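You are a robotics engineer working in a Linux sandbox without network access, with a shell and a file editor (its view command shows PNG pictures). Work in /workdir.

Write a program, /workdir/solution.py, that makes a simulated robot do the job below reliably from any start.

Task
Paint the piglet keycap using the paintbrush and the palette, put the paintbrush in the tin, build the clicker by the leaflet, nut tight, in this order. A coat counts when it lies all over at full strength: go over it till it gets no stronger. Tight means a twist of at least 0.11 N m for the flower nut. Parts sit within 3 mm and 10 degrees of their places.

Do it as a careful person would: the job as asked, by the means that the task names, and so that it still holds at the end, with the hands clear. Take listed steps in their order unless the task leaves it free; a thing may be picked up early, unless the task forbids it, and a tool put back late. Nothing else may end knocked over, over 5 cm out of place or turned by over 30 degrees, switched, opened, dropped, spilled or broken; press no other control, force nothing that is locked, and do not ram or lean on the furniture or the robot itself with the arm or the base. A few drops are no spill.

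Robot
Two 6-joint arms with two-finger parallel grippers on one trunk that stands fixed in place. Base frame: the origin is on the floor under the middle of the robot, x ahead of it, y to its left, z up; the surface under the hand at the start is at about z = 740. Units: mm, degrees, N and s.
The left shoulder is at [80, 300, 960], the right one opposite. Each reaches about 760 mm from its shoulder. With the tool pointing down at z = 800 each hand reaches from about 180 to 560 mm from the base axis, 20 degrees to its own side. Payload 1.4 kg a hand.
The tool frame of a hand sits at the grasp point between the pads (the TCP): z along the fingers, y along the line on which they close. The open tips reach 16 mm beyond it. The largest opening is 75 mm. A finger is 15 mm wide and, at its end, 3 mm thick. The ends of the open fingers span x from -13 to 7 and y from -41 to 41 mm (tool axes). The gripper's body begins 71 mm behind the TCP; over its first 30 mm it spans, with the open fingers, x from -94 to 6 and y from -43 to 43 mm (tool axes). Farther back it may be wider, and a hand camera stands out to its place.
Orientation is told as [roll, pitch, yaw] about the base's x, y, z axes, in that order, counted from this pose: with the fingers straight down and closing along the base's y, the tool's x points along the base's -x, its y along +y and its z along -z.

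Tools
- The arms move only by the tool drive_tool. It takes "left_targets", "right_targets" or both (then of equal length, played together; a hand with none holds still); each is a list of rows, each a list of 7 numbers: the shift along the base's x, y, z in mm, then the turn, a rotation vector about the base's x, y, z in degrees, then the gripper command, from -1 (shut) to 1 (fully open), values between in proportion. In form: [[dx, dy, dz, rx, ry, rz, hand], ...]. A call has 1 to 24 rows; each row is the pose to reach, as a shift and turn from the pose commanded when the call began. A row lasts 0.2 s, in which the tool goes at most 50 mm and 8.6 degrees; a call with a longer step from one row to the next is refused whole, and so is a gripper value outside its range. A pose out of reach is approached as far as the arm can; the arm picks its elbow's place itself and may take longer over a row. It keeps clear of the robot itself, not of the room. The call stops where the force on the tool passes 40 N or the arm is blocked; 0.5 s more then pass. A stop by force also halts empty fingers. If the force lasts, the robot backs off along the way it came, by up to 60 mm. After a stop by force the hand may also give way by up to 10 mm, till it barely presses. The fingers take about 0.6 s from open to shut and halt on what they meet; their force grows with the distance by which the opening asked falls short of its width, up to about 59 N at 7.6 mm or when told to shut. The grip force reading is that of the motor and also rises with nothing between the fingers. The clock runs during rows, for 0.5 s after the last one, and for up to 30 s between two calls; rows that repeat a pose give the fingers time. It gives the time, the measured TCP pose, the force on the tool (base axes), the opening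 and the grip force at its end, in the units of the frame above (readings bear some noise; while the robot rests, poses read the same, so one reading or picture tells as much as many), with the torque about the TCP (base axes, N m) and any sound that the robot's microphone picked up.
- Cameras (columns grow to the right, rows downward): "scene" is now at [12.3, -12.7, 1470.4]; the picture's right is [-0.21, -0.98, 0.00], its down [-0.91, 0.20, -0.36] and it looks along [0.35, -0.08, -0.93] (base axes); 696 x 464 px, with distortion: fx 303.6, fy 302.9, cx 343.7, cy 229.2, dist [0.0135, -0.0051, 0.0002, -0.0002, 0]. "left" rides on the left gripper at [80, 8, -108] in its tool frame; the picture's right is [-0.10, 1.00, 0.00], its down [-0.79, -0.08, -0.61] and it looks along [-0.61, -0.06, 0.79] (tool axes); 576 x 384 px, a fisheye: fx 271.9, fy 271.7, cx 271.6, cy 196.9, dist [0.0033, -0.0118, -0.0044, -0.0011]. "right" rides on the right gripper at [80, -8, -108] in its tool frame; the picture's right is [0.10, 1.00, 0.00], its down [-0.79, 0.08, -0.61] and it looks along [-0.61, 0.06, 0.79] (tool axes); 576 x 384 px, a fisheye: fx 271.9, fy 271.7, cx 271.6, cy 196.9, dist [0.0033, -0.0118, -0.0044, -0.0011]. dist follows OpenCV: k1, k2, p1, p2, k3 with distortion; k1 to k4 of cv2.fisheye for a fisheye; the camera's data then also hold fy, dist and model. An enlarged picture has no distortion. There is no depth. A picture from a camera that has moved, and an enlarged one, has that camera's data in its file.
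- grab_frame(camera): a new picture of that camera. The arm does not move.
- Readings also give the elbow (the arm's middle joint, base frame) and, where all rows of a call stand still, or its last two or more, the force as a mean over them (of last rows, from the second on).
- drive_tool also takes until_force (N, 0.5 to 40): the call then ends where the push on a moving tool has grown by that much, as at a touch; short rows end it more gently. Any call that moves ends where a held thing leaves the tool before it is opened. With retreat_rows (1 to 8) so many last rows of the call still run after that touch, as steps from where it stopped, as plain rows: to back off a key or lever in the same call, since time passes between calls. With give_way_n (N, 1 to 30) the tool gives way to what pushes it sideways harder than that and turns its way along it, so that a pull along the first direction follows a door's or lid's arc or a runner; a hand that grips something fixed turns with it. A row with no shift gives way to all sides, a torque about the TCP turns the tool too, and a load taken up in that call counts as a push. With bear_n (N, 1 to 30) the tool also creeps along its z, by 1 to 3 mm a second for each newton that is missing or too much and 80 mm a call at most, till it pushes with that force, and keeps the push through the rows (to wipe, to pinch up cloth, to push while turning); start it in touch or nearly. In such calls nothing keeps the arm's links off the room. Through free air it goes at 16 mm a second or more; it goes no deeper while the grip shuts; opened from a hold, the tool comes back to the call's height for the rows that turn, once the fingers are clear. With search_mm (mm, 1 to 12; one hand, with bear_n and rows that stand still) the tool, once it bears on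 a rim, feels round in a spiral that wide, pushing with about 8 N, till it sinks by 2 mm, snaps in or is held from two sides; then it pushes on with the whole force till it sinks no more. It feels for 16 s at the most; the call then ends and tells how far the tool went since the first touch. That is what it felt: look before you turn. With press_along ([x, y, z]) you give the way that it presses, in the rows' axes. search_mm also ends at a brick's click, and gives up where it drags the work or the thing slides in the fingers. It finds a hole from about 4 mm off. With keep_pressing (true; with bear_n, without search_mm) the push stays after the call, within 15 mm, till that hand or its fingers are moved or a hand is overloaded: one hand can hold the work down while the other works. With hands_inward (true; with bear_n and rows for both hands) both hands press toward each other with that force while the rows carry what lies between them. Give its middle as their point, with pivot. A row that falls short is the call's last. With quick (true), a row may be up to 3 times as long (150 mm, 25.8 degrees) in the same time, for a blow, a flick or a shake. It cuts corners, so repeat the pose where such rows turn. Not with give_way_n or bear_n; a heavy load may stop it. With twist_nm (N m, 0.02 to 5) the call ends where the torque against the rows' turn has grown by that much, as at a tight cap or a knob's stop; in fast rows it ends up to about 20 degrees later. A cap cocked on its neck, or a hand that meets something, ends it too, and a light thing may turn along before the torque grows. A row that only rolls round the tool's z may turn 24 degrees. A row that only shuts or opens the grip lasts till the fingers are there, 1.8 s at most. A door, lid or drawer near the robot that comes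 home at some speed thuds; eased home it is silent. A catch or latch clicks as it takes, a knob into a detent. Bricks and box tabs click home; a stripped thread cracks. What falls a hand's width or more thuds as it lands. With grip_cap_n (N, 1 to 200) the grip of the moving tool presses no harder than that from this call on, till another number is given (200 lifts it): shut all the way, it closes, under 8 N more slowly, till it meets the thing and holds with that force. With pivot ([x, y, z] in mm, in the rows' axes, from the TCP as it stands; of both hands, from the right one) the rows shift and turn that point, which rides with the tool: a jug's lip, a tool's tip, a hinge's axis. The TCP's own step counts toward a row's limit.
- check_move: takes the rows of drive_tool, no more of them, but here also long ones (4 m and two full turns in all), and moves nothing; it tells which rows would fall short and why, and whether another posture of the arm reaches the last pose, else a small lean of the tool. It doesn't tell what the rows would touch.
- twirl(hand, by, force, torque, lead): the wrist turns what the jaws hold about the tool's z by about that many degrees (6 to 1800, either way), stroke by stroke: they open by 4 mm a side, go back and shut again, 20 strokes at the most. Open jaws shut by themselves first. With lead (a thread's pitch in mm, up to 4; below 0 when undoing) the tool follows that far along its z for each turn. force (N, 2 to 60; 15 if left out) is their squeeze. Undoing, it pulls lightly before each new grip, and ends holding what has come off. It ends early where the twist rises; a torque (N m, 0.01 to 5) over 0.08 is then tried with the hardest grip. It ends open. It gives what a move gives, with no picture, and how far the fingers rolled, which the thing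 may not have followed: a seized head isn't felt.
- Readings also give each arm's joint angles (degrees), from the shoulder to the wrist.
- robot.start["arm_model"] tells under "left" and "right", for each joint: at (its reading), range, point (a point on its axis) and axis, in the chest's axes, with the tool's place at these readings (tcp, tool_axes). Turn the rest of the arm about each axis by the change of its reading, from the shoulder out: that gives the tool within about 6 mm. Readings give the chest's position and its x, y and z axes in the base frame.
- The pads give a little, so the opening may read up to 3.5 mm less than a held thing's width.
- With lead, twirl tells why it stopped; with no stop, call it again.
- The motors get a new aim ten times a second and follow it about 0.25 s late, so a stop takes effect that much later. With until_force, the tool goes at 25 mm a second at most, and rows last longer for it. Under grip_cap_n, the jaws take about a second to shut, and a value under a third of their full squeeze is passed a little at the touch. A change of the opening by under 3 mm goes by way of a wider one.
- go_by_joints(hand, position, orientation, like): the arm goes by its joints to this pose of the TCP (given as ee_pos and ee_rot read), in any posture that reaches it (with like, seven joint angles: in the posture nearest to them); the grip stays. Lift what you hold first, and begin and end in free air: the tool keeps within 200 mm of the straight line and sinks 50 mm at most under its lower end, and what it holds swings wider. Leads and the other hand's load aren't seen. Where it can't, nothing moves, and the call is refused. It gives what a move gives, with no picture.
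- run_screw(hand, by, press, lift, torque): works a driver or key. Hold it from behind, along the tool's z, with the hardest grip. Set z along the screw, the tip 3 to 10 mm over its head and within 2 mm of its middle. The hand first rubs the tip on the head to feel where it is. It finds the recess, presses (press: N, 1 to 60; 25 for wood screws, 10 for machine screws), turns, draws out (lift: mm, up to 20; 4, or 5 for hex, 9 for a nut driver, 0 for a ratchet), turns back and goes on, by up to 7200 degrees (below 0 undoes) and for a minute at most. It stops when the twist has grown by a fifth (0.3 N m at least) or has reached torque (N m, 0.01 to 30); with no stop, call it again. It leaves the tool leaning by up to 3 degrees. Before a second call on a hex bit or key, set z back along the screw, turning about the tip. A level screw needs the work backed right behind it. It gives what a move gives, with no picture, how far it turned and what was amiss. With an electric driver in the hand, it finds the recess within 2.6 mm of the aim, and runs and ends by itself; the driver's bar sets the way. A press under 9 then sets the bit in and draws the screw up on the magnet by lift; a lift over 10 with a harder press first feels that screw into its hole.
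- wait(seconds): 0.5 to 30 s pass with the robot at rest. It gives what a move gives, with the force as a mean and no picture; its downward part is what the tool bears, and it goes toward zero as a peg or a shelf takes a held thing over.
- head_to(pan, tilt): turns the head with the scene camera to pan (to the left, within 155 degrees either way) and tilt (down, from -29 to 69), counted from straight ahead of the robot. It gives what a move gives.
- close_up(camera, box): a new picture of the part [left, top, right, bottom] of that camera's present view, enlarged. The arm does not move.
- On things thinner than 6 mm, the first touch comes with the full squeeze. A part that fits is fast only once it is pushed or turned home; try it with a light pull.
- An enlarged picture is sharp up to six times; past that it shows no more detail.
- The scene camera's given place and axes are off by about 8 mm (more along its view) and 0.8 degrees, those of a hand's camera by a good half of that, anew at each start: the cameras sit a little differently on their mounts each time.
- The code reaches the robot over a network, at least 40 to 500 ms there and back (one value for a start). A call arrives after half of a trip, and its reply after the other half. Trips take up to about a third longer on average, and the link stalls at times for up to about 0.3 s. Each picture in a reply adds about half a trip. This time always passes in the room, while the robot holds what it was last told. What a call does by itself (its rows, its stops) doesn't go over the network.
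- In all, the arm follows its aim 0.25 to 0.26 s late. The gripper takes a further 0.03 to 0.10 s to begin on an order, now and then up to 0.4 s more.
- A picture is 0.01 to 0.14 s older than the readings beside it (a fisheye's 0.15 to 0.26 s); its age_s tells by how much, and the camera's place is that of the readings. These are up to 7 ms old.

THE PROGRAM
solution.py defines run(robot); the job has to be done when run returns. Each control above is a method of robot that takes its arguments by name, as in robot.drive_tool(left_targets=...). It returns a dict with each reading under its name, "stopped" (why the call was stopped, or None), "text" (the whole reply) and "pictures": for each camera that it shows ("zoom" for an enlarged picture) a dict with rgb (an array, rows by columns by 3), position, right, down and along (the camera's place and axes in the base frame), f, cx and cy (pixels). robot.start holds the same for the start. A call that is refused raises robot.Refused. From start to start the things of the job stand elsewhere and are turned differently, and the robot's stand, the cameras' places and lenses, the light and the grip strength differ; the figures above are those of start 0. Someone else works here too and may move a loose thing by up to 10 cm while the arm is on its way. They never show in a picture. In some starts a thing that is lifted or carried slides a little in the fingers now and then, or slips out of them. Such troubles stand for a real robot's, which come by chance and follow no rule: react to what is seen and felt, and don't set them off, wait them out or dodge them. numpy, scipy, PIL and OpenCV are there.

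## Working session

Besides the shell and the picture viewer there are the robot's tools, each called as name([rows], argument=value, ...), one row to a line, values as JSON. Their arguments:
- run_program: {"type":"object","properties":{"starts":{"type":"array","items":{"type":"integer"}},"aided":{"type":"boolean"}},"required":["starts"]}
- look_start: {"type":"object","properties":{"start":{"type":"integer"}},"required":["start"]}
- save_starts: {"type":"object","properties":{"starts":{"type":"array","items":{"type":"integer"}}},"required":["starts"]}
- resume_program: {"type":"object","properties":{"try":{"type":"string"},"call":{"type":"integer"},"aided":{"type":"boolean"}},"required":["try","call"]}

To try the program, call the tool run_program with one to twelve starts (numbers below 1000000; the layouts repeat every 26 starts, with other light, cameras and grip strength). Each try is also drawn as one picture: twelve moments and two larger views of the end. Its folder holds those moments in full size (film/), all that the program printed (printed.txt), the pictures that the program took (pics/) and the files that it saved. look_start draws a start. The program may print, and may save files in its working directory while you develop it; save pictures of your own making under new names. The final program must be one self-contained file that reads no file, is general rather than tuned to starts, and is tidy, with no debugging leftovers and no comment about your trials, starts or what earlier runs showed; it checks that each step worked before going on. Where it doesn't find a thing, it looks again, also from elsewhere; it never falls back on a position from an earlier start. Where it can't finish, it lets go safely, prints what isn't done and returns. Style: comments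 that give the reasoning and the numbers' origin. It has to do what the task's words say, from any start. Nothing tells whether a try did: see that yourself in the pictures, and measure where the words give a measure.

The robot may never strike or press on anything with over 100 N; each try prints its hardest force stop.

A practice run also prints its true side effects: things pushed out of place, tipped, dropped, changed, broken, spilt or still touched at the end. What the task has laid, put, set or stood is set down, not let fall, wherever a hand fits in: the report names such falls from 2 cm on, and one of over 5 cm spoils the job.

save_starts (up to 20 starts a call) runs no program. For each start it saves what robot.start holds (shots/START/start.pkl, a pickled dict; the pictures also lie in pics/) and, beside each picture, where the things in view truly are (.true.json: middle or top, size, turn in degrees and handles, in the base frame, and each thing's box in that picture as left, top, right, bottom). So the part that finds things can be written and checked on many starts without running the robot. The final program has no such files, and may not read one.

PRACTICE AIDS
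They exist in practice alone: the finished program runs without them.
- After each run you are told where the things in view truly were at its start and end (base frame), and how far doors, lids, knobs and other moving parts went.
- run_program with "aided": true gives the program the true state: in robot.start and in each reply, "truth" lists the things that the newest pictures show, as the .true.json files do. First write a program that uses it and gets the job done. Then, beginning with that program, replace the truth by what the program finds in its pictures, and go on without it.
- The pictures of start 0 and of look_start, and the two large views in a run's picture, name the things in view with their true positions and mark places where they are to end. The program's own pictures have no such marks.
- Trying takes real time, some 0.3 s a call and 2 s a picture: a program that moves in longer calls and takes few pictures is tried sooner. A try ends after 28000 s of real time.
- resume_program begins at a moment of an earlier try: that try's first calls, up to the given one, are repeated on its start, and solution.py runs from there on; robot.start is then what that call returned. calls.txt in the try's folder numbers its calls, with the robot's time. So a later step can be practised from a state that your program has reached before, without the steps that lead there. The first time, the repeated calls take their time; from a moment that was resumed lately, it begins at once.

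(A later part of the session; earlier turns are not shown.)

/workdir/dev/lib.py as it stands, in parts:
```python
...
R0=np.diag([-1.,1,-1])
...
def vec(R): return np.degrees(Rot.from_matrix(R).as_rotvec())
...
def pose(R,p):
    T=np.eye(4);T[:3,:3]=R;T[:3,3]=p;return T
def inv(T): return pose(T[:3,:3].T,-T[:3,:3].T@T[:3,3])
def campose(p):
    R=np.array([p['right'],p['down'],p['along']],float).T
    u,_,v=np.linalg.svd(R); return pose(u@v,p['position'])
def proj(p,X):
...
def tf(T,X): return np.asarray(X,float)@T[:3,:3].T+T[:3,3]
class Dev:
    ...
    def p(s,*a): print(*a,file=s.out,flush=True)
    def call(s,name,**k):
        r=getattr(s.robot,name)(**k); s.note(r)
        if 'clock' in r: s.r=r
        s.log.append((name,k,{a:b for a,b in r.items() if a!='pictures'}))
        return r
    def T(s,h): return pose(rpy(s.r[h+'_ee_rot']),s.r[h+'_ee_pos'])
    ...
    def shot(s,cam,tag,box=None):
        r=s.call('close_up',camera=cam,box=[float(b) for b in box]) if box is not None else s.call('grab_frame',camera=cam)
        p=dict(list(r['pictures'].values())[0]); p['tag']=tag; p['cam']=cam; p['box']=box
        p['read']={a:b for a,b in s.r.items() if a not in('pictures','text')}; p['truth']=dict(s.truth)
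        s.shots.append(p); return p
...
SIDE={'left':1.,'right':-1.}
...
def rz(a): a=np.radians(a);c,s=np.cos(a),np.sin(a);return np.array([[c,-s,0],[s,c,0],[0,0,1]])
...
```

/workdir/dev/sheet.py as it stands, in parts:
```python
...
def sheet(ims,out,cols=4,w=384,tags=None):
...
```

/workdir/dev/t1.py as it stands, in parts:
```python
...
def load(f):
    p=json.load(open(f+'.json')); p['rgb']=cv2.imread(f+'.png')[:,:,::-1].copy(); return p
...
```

View /workdir/start0/pics/000_scene.png

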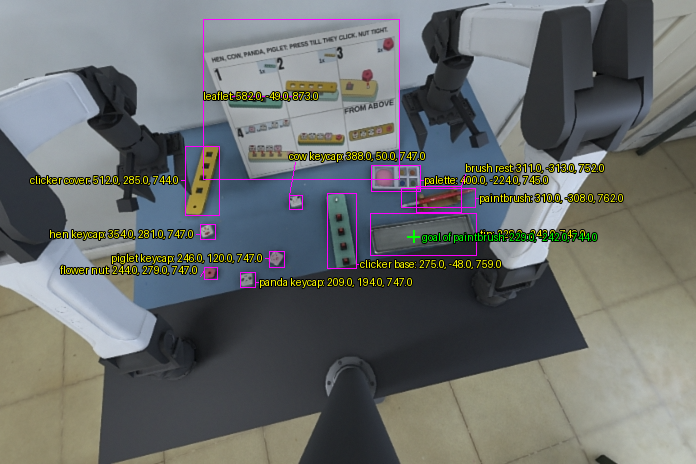

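```bash
cd /workdir; cat dev/sheet.py; ls runs/009_start25 runs/007_start25 | head -60; ls runs/009_start25/film; python3 - <<'E'
import pickle
for r in ['007_start25','009_start25']:
    S=pickle.load(open(f'runs/{r}/shots.pkl','rb')); print(r,[(i,p['cam'][0],p['tag']) for i,p in enumerate(S)])
E
```

```text
import pickle,sys,cv2,numpy as np
def sheet(ims,out,cols=4,w=384,tags=None):
    o=[]
    for i,im in enumerate(ims):
        s=w/im.shape[1]; im=cv2.resize(im,None,fx=s,fy=s,interpolation=cv2.INTER_AREA if s<1 else cv2.INTER_CUBIC)
        o.append(im)
    h=max(i.shape[0] for i in o); res=[]
    for i,im in enumerate(o):
        c=np.zeros((h,w,3),np.uint8); c[:im.shape[0],:im.shape[1]]=im[:h,:w]
        if tags: cv2.putText(c,str(tags[i]),(3,14),0,0.45,(0,255,255),1)
        res.append(c)
    while len(res)%cols: res.append(res[0]*0)
    cv2.imwrite(out,np.vstack([np.hstack(res[i:i+cols]) for i in range(0,len(res),cols)]))
if __name__=='__main__':
    S=pickle.load(open(sys.argv[1]+'/shots.pkl','rb')); idx=list(eval(sys.argv[2],{'S':S,'n':len(S)}))
    sheet([S[i]['rgb'][:,:,::-1] for i in idx],'view/a.png',int(sys.argv[3]),int(sys.argv[4]),[f"{i} {S[i]['tag']}" for i in idx])
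runs/007_start25:
calls.txt
film
film.png
log.pkl
log.txt
pics
printed.txt
shots.pkl
solution.py

runs/009_start25:
calls.txt
film
film.png
log.pkl
log.txt
pics
printed.txt
shots.pkl
solution.py
00_0s.png
01_6s.png
02_17s.png
03_23s.png
04_34s.png
05_41s.png
06_53s.png
07_58s.png
08_69s.png
09_74s.png
10_86s.png
11_89s.png
007_start25 [(0, 'l', 'piglet keycap f'), (1, 'l', 'piglet keycap'), (2, 'l', 'piglet keycap f'), (3, 'l', 'piglet keycap'), (4, 'l', 'piglet keycap f'), (5, 'l', 'piglet keycap'), (6, 'l', 'piglet keycap f'), (7, 'l', 'piglet keycap'), (8, 'l', 'piglet keycap f'), (9, 'l', 'piglet keycap'), (10, 'l', 'piglet keycap f'), (11, 'l', 'piglet keycap'), (12, 'l', 'panda keycap f'), (13, 'l', 'panda keycap'), (14, 'l', 'panda keycap f'), (15, 'l', 'panda keycap'), (16, 'l', 'panda keycap f'), (17, 'l', 'panda keycap'), (18, 'l', 'panda keycap f'), (19, 'l', 'panda keycap'), (20, 'l', 'panda keycap f'), (21, 'l', 'panda keycap'), (22, 'l', 'panda keycap f'), (23, 'l', 'panda keycap'), (24, 'l', 'cow keycap f'), (25, 'l', 'cow keycap'), (26, 'l', 'cow keycap f'), (27, 'l', 'cow keycap'), (28, 'l', 'cow keycap f'), (29, 'l', 'cow keycap'), (30, 'l', 'cow keycap f'), (31, 'l', 'cow keycap'), (32, 'l', 'cow keycap f'), (33, 'l', 'cow keycap'), (34, 'l', 'cow keycap f'), (35, 'l', 'cow keycap'), (36, 'l', 'hen keycap f'), (37, 'l', 'hen keycap'), (38, 'l', 'hen keycap f'), (39, 'l', 'hen keycap'), (40, 'l', 'hen keycap f'), (41, 'l', 'hen keycap'), (42, 'l', 'hen keycap f'), (43, 'l', 'hen keycap'), (44, 'l', 'hen keycap f'), (45, 'l', 'hen keycap'), (46, 'l', 'hen keycap f'), (47, 'l', 'hen keycap'), (48, 'l', 'flower nut f'), (49, 'l', 'flower nut'), (50, 'l', 'flower nut f'), (51, 'l', 'flower nut'), (52, 'l', 'flower nut f'), (53, 'l', 'flower nut'), (54, 'l',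 'flower nut f'), (55, 'l', 'flower nut'), (56, 'l', 'flower nut f'), (57, 'l', 'flower nut'), (58, 'l', 'flower nut f'), (59, 'l', 'flower nut'), (60, 'l', 'clicker cover f'), (61, 'l', 'clicker cover'), (62, 'l', 'clicker cover f'), (63, 'l', 'clicker cover'), (64, 'l', 'clicker cover f'), (65, 'l', 'clicker cover'), (66, 'l', 'clicker cover f'), (67, 'l', 'clicker cover'), (68, 'l', 'clicker cover f'), (69, 'l', 'clicker cover'), (70, 'l', 'clicker cover f'), (71, 'l', 'clicker cover'), (72, 'r', 'palette f'), (73, 'r', 'palette'), (74, 'r', 'palette f'), (75, 'r', 'palette'), (76, 'r', 'palette f'), (77, 'r', 'palette'), (78, 'r', 'palette f'), (79, 'r', 'palette'), (80, 'r', 'palette f'), (81, 'r', 'palette'), (82, 'r', 'palette f'), (83, 'r', 'palette'), (84, 'r', 'paintbrush f'), (85, 'r', 'paintbrush'), (86, 'r', 'paintbrush f'), (87, 'r', 'paintbrush'), (88, 'r', 'paintbrush f'), (89, 'r', 'paintbrush'), (90, 'r', 'paintbrush f'), (91, 'r', 'paintbrush'), (92, 'r', 'paintbrush f'), (93, 'r', 'paintbrush'), (94, 'r', 'paintbrush f'), (95, 'r', 'paintbrush'), (96, 'r', 'tin f'), (97, 'r', 'tin'), (98, 'r', 'tin f'), (99, 'r', 'tin'), (100, 'r', 'tin f'), (101, 'r', 'tin'), (102, 'r', 'tin f'), (103, 'r', 'tin'), (104, 's', 'hand f'), (105, 's', 'hand'), (106, 's', 'hand f'), (107, 's', 'hand'), (108, 's', 'hand'), (109, 's', 'hand f'), (110, 's', 'hand'), (111, 's', 'hand f'), (112, 's', 'hand'), (113, 's', 'hand')]
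009_start25 [(0, 'r', 't f'), (1, 'r', 't f'), (2, 'r', 't f'), (3, 'r', 't f'), (4, 'r', 't f'), (5, 'r', 't f'), (6, 'r', 't f'), (7, 'r', 't f'), (8, 'r', 't f'), (9, 'r', 'dip f'), (10, 'r', 'dip'), (11, 'r', 'dipped f'), (12, 'r', 'dipped'), (13, 'r', 't f'), (14, 'r', 't f'), (15, 'r', 't f'), (16, 'r', 't f'), (17, 'r', 't f'), (18, 'r', 't f'), (19, 'r', 't f'), (20, 'r', 'stroke f'), (21, 'r', 'stroke'), (22, 'r', 'after f'), (23, 'r', 'after'), (24, 'r', 't f'), (25, 'r', 't f'), (26, 'r', 't f'), (27, 'r', 't f'), (28, 'r', 't f'), (29, 'r', 't f'), (30, 'r', 't f'), (31, 'r', 't f'), (32, 'r', 'stroke f'), (33, 'r', 'stroke'), (34, 'r', 'after f'), (35, 'r', 'after'), (36, 'r', 't f'), (37, 'r', 't f'), (38, 'r', 't f'), (39, 'r', 't f'), (40, 'r', 't f'), (41, 'r', 't f'), (42, 'r', 't f'), (43, 'r', 't f'), (44, 'r', 't f'), (45, 'r', 'stroke f'), (46, 'r', 'stroke'), (47, 'r', 'after f'), (48, 'r', 'after')]
```

```bash
cd /workdir; python3 dev/sheet.py runs/007_start25 '[0,1,12,13,48,49,60,61,72,84,96,105]' 4 400 && cp view/a.png view/b.png && python3 dev/sheet.py runs/009_start25 '[9,10,11,12,20,21,22,23]' 4 400
```

```text
(no output)
```

View /workdir/view/b.png

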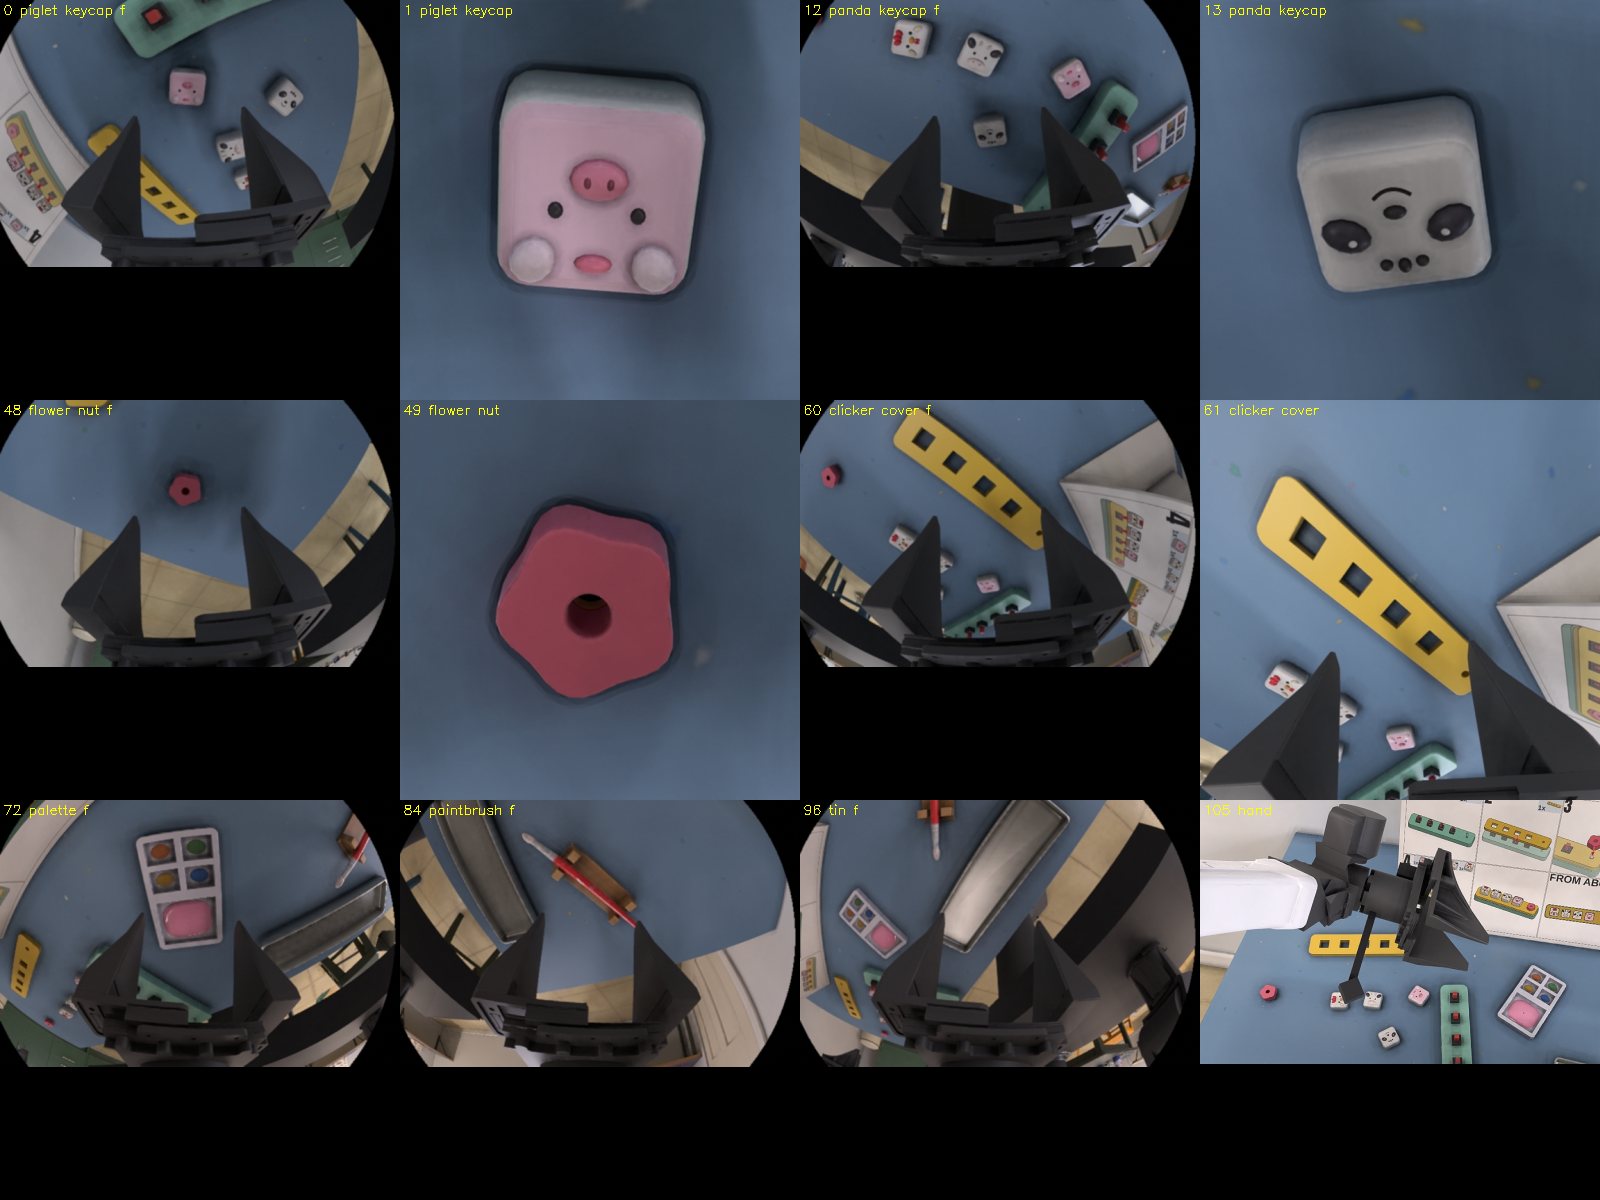

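View /workdir/view/a.png

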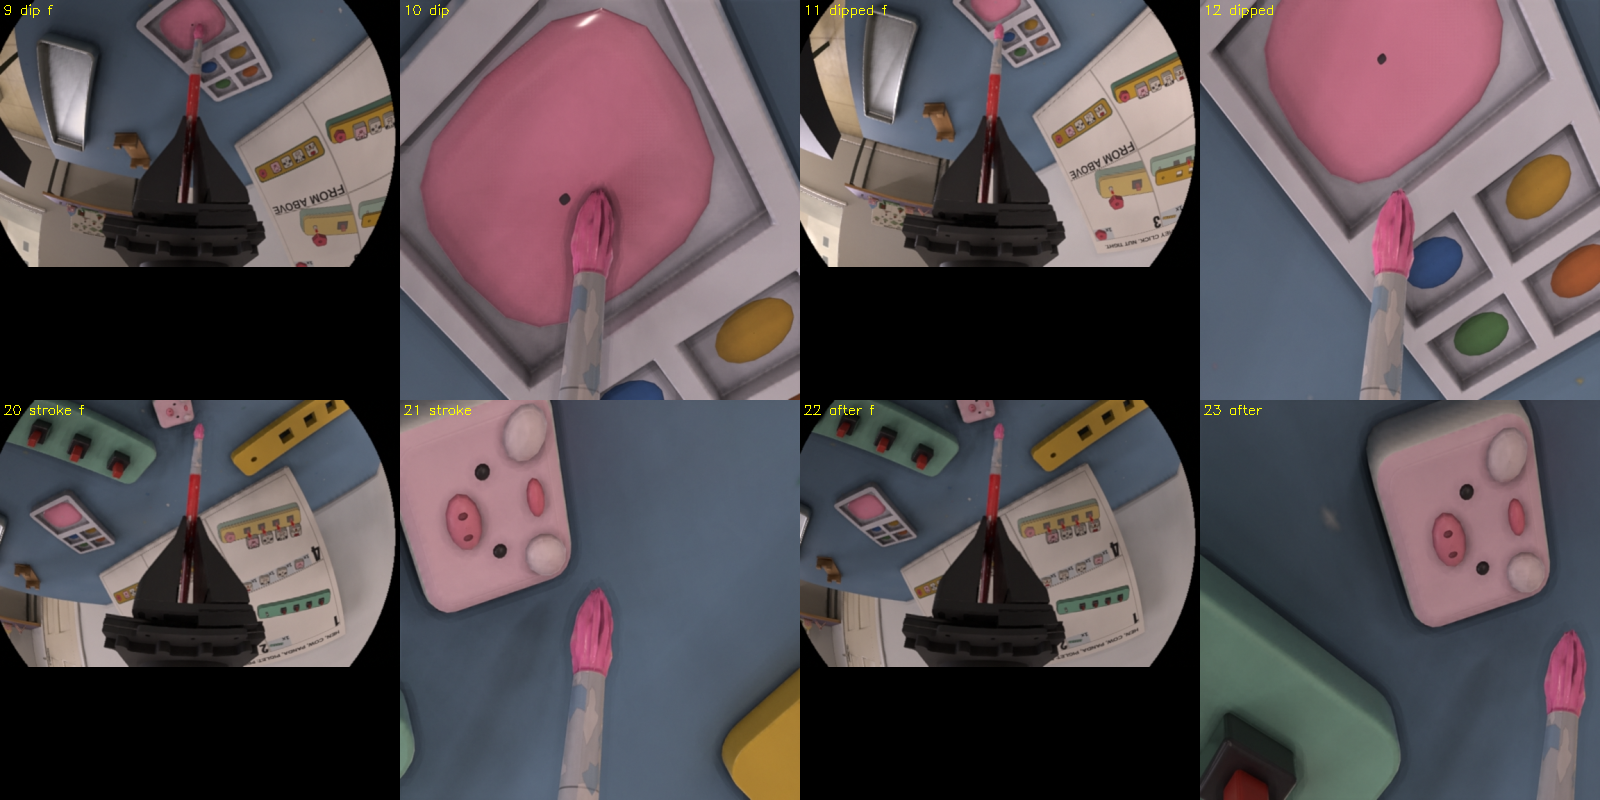

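```bash
cd /workdir; python3 - <<'E'
import sys; sys.path.insert(0,'dev')
from sheet import *
ims=[pickle.load(open(f'shots/{s}/start.pkl','rb'))['pictures']['scene']['rgb'][:400,:,::-1] for s in range(26)]
sheet(ims,'view/a.png',5,390,list(range(26)))
E
```

```text
(no output)
```

View /workdir/view/a.png

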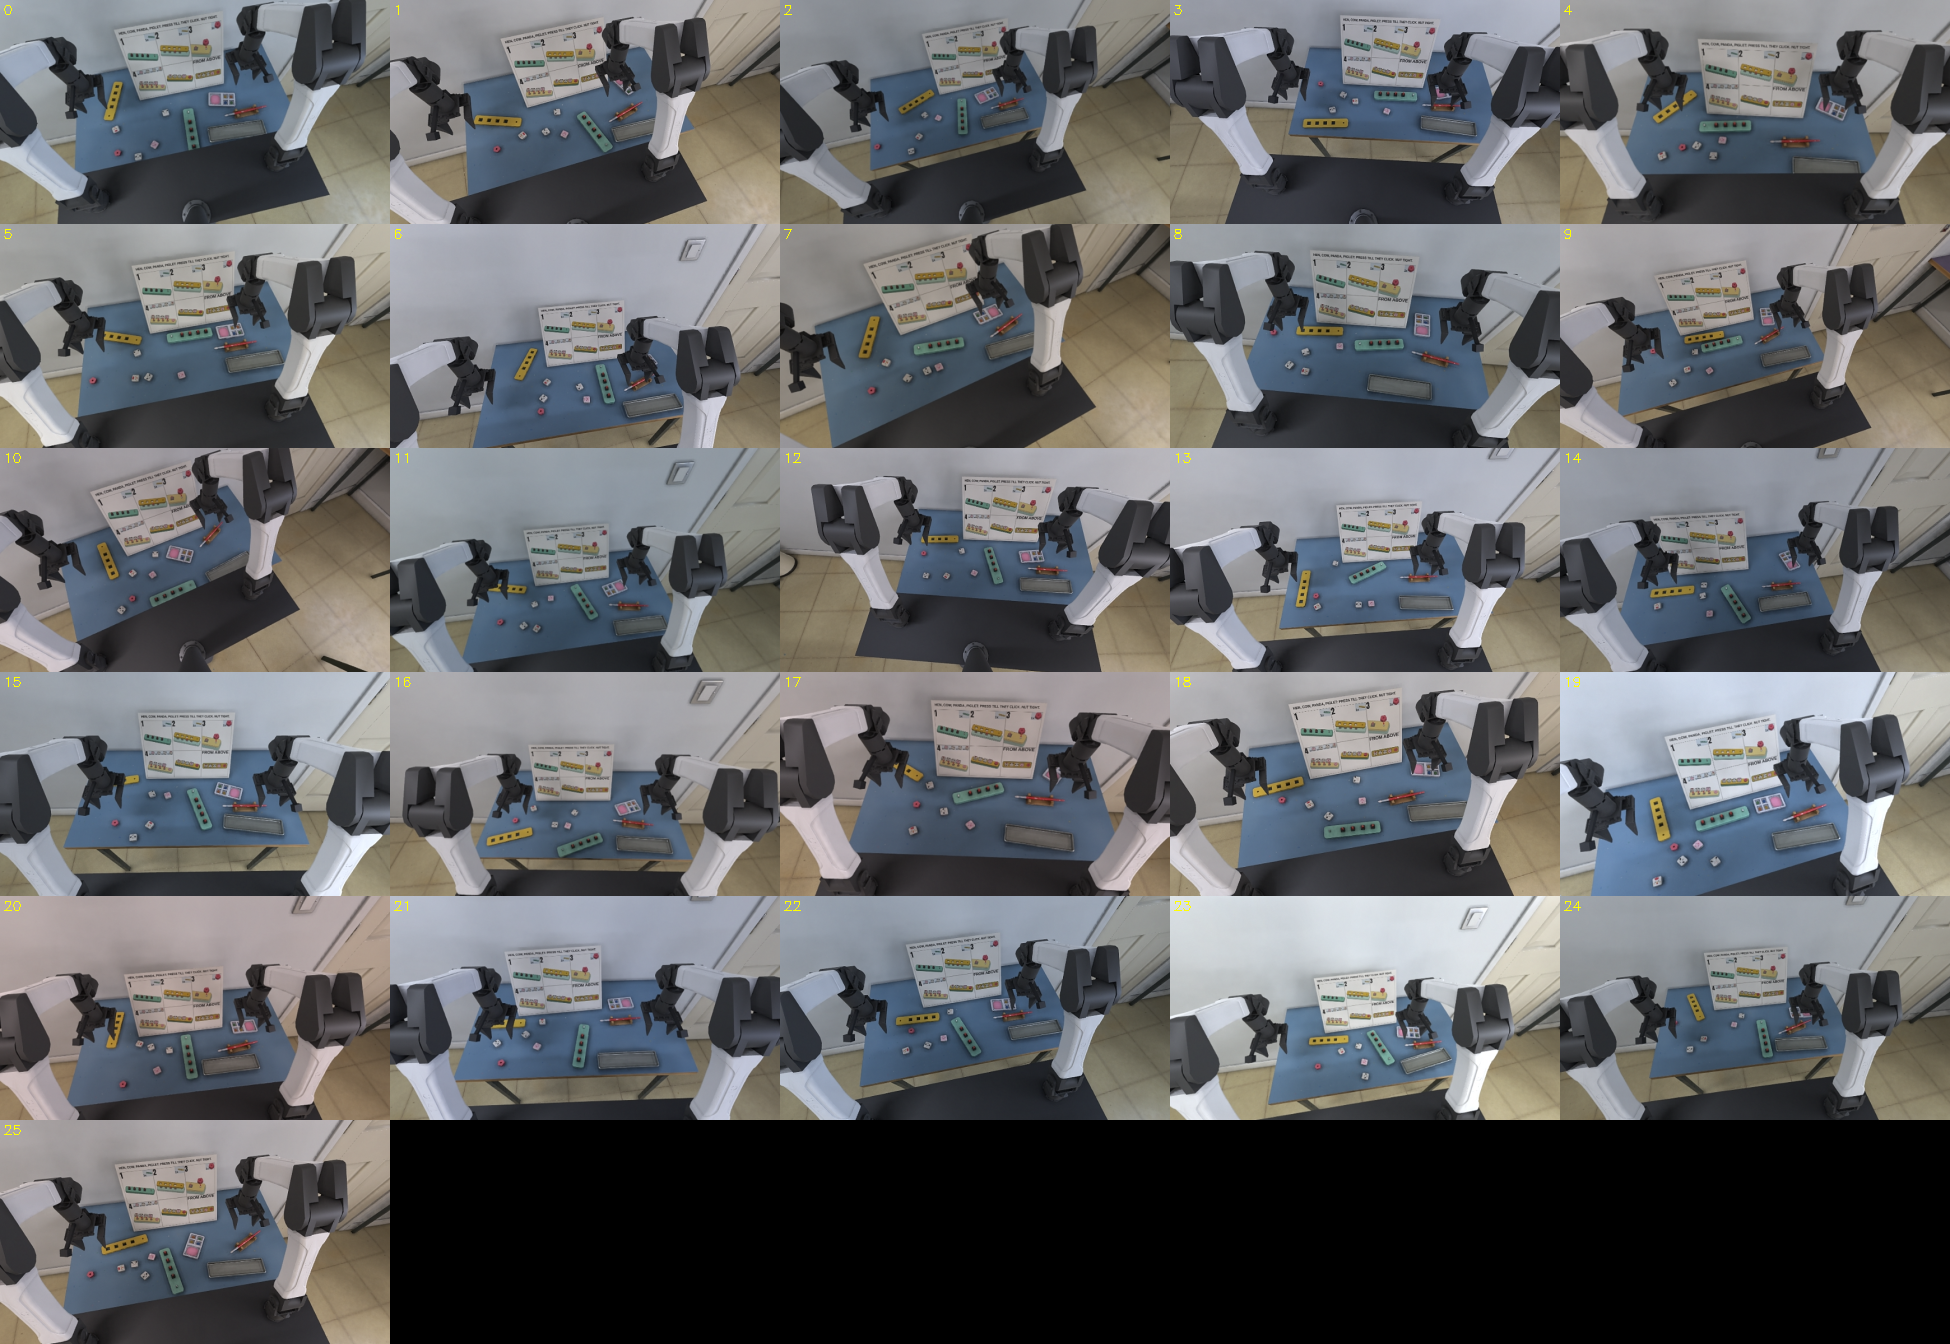

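```bash
cd /workdir; cat > dev/e5.py <<'E'
def both(d,G):
    for it in range(1):
        D={h:np.r_[G[h][:3,3]-d.T(h)[:3,3],vec(G[h][:3,:3]@d.T(h)[:3,:3].T)] for h in G}
        d.call('drive_tool',**{h+'_targets':[[float(x) for x in D[h]*min(1,(i+1)/10)]+[d.grip[h]] for i in range(12)] for h in G})
def body(d):
    both(d,{h:pose(rz(45*s)@R0,[60+230,s*530,930]) for h,s in SIDE.items()})
    d.call('head_to',pan=0,tilt=62)
    p=d.shot('scene','full'); C=inv(campose(p))
    for n,t in list(d.truth.items()):
        if 'stem' in n or n in('leaflet','brush rest') or 'size' not in t: continue
        u=proj(p,tf(C,t['centre'])); w=max(58,max(t['size'])*.33); 
        d.shot('scene',n,[max(0,u[0]-w),max(0,u[1]-w/1.5),u[0]+w,u[1]+w/1.5])
    for w in (70,30):
        g=w/37.5-1; d.grip={'left':g,'right':g}; d.call('drive_tool',left_targets=[[0,0,0,0,0,0,g]]*4,right_targets=[[0,0,0,0,0,0,g]]*4)
        for h in SIDE:
            d.shot(h,f'fing{w}',[272-110,190-110,272+110,190+110])
E
cat dev/lib.py dev/e5.py > solution.py
```

```text
(no output)
```

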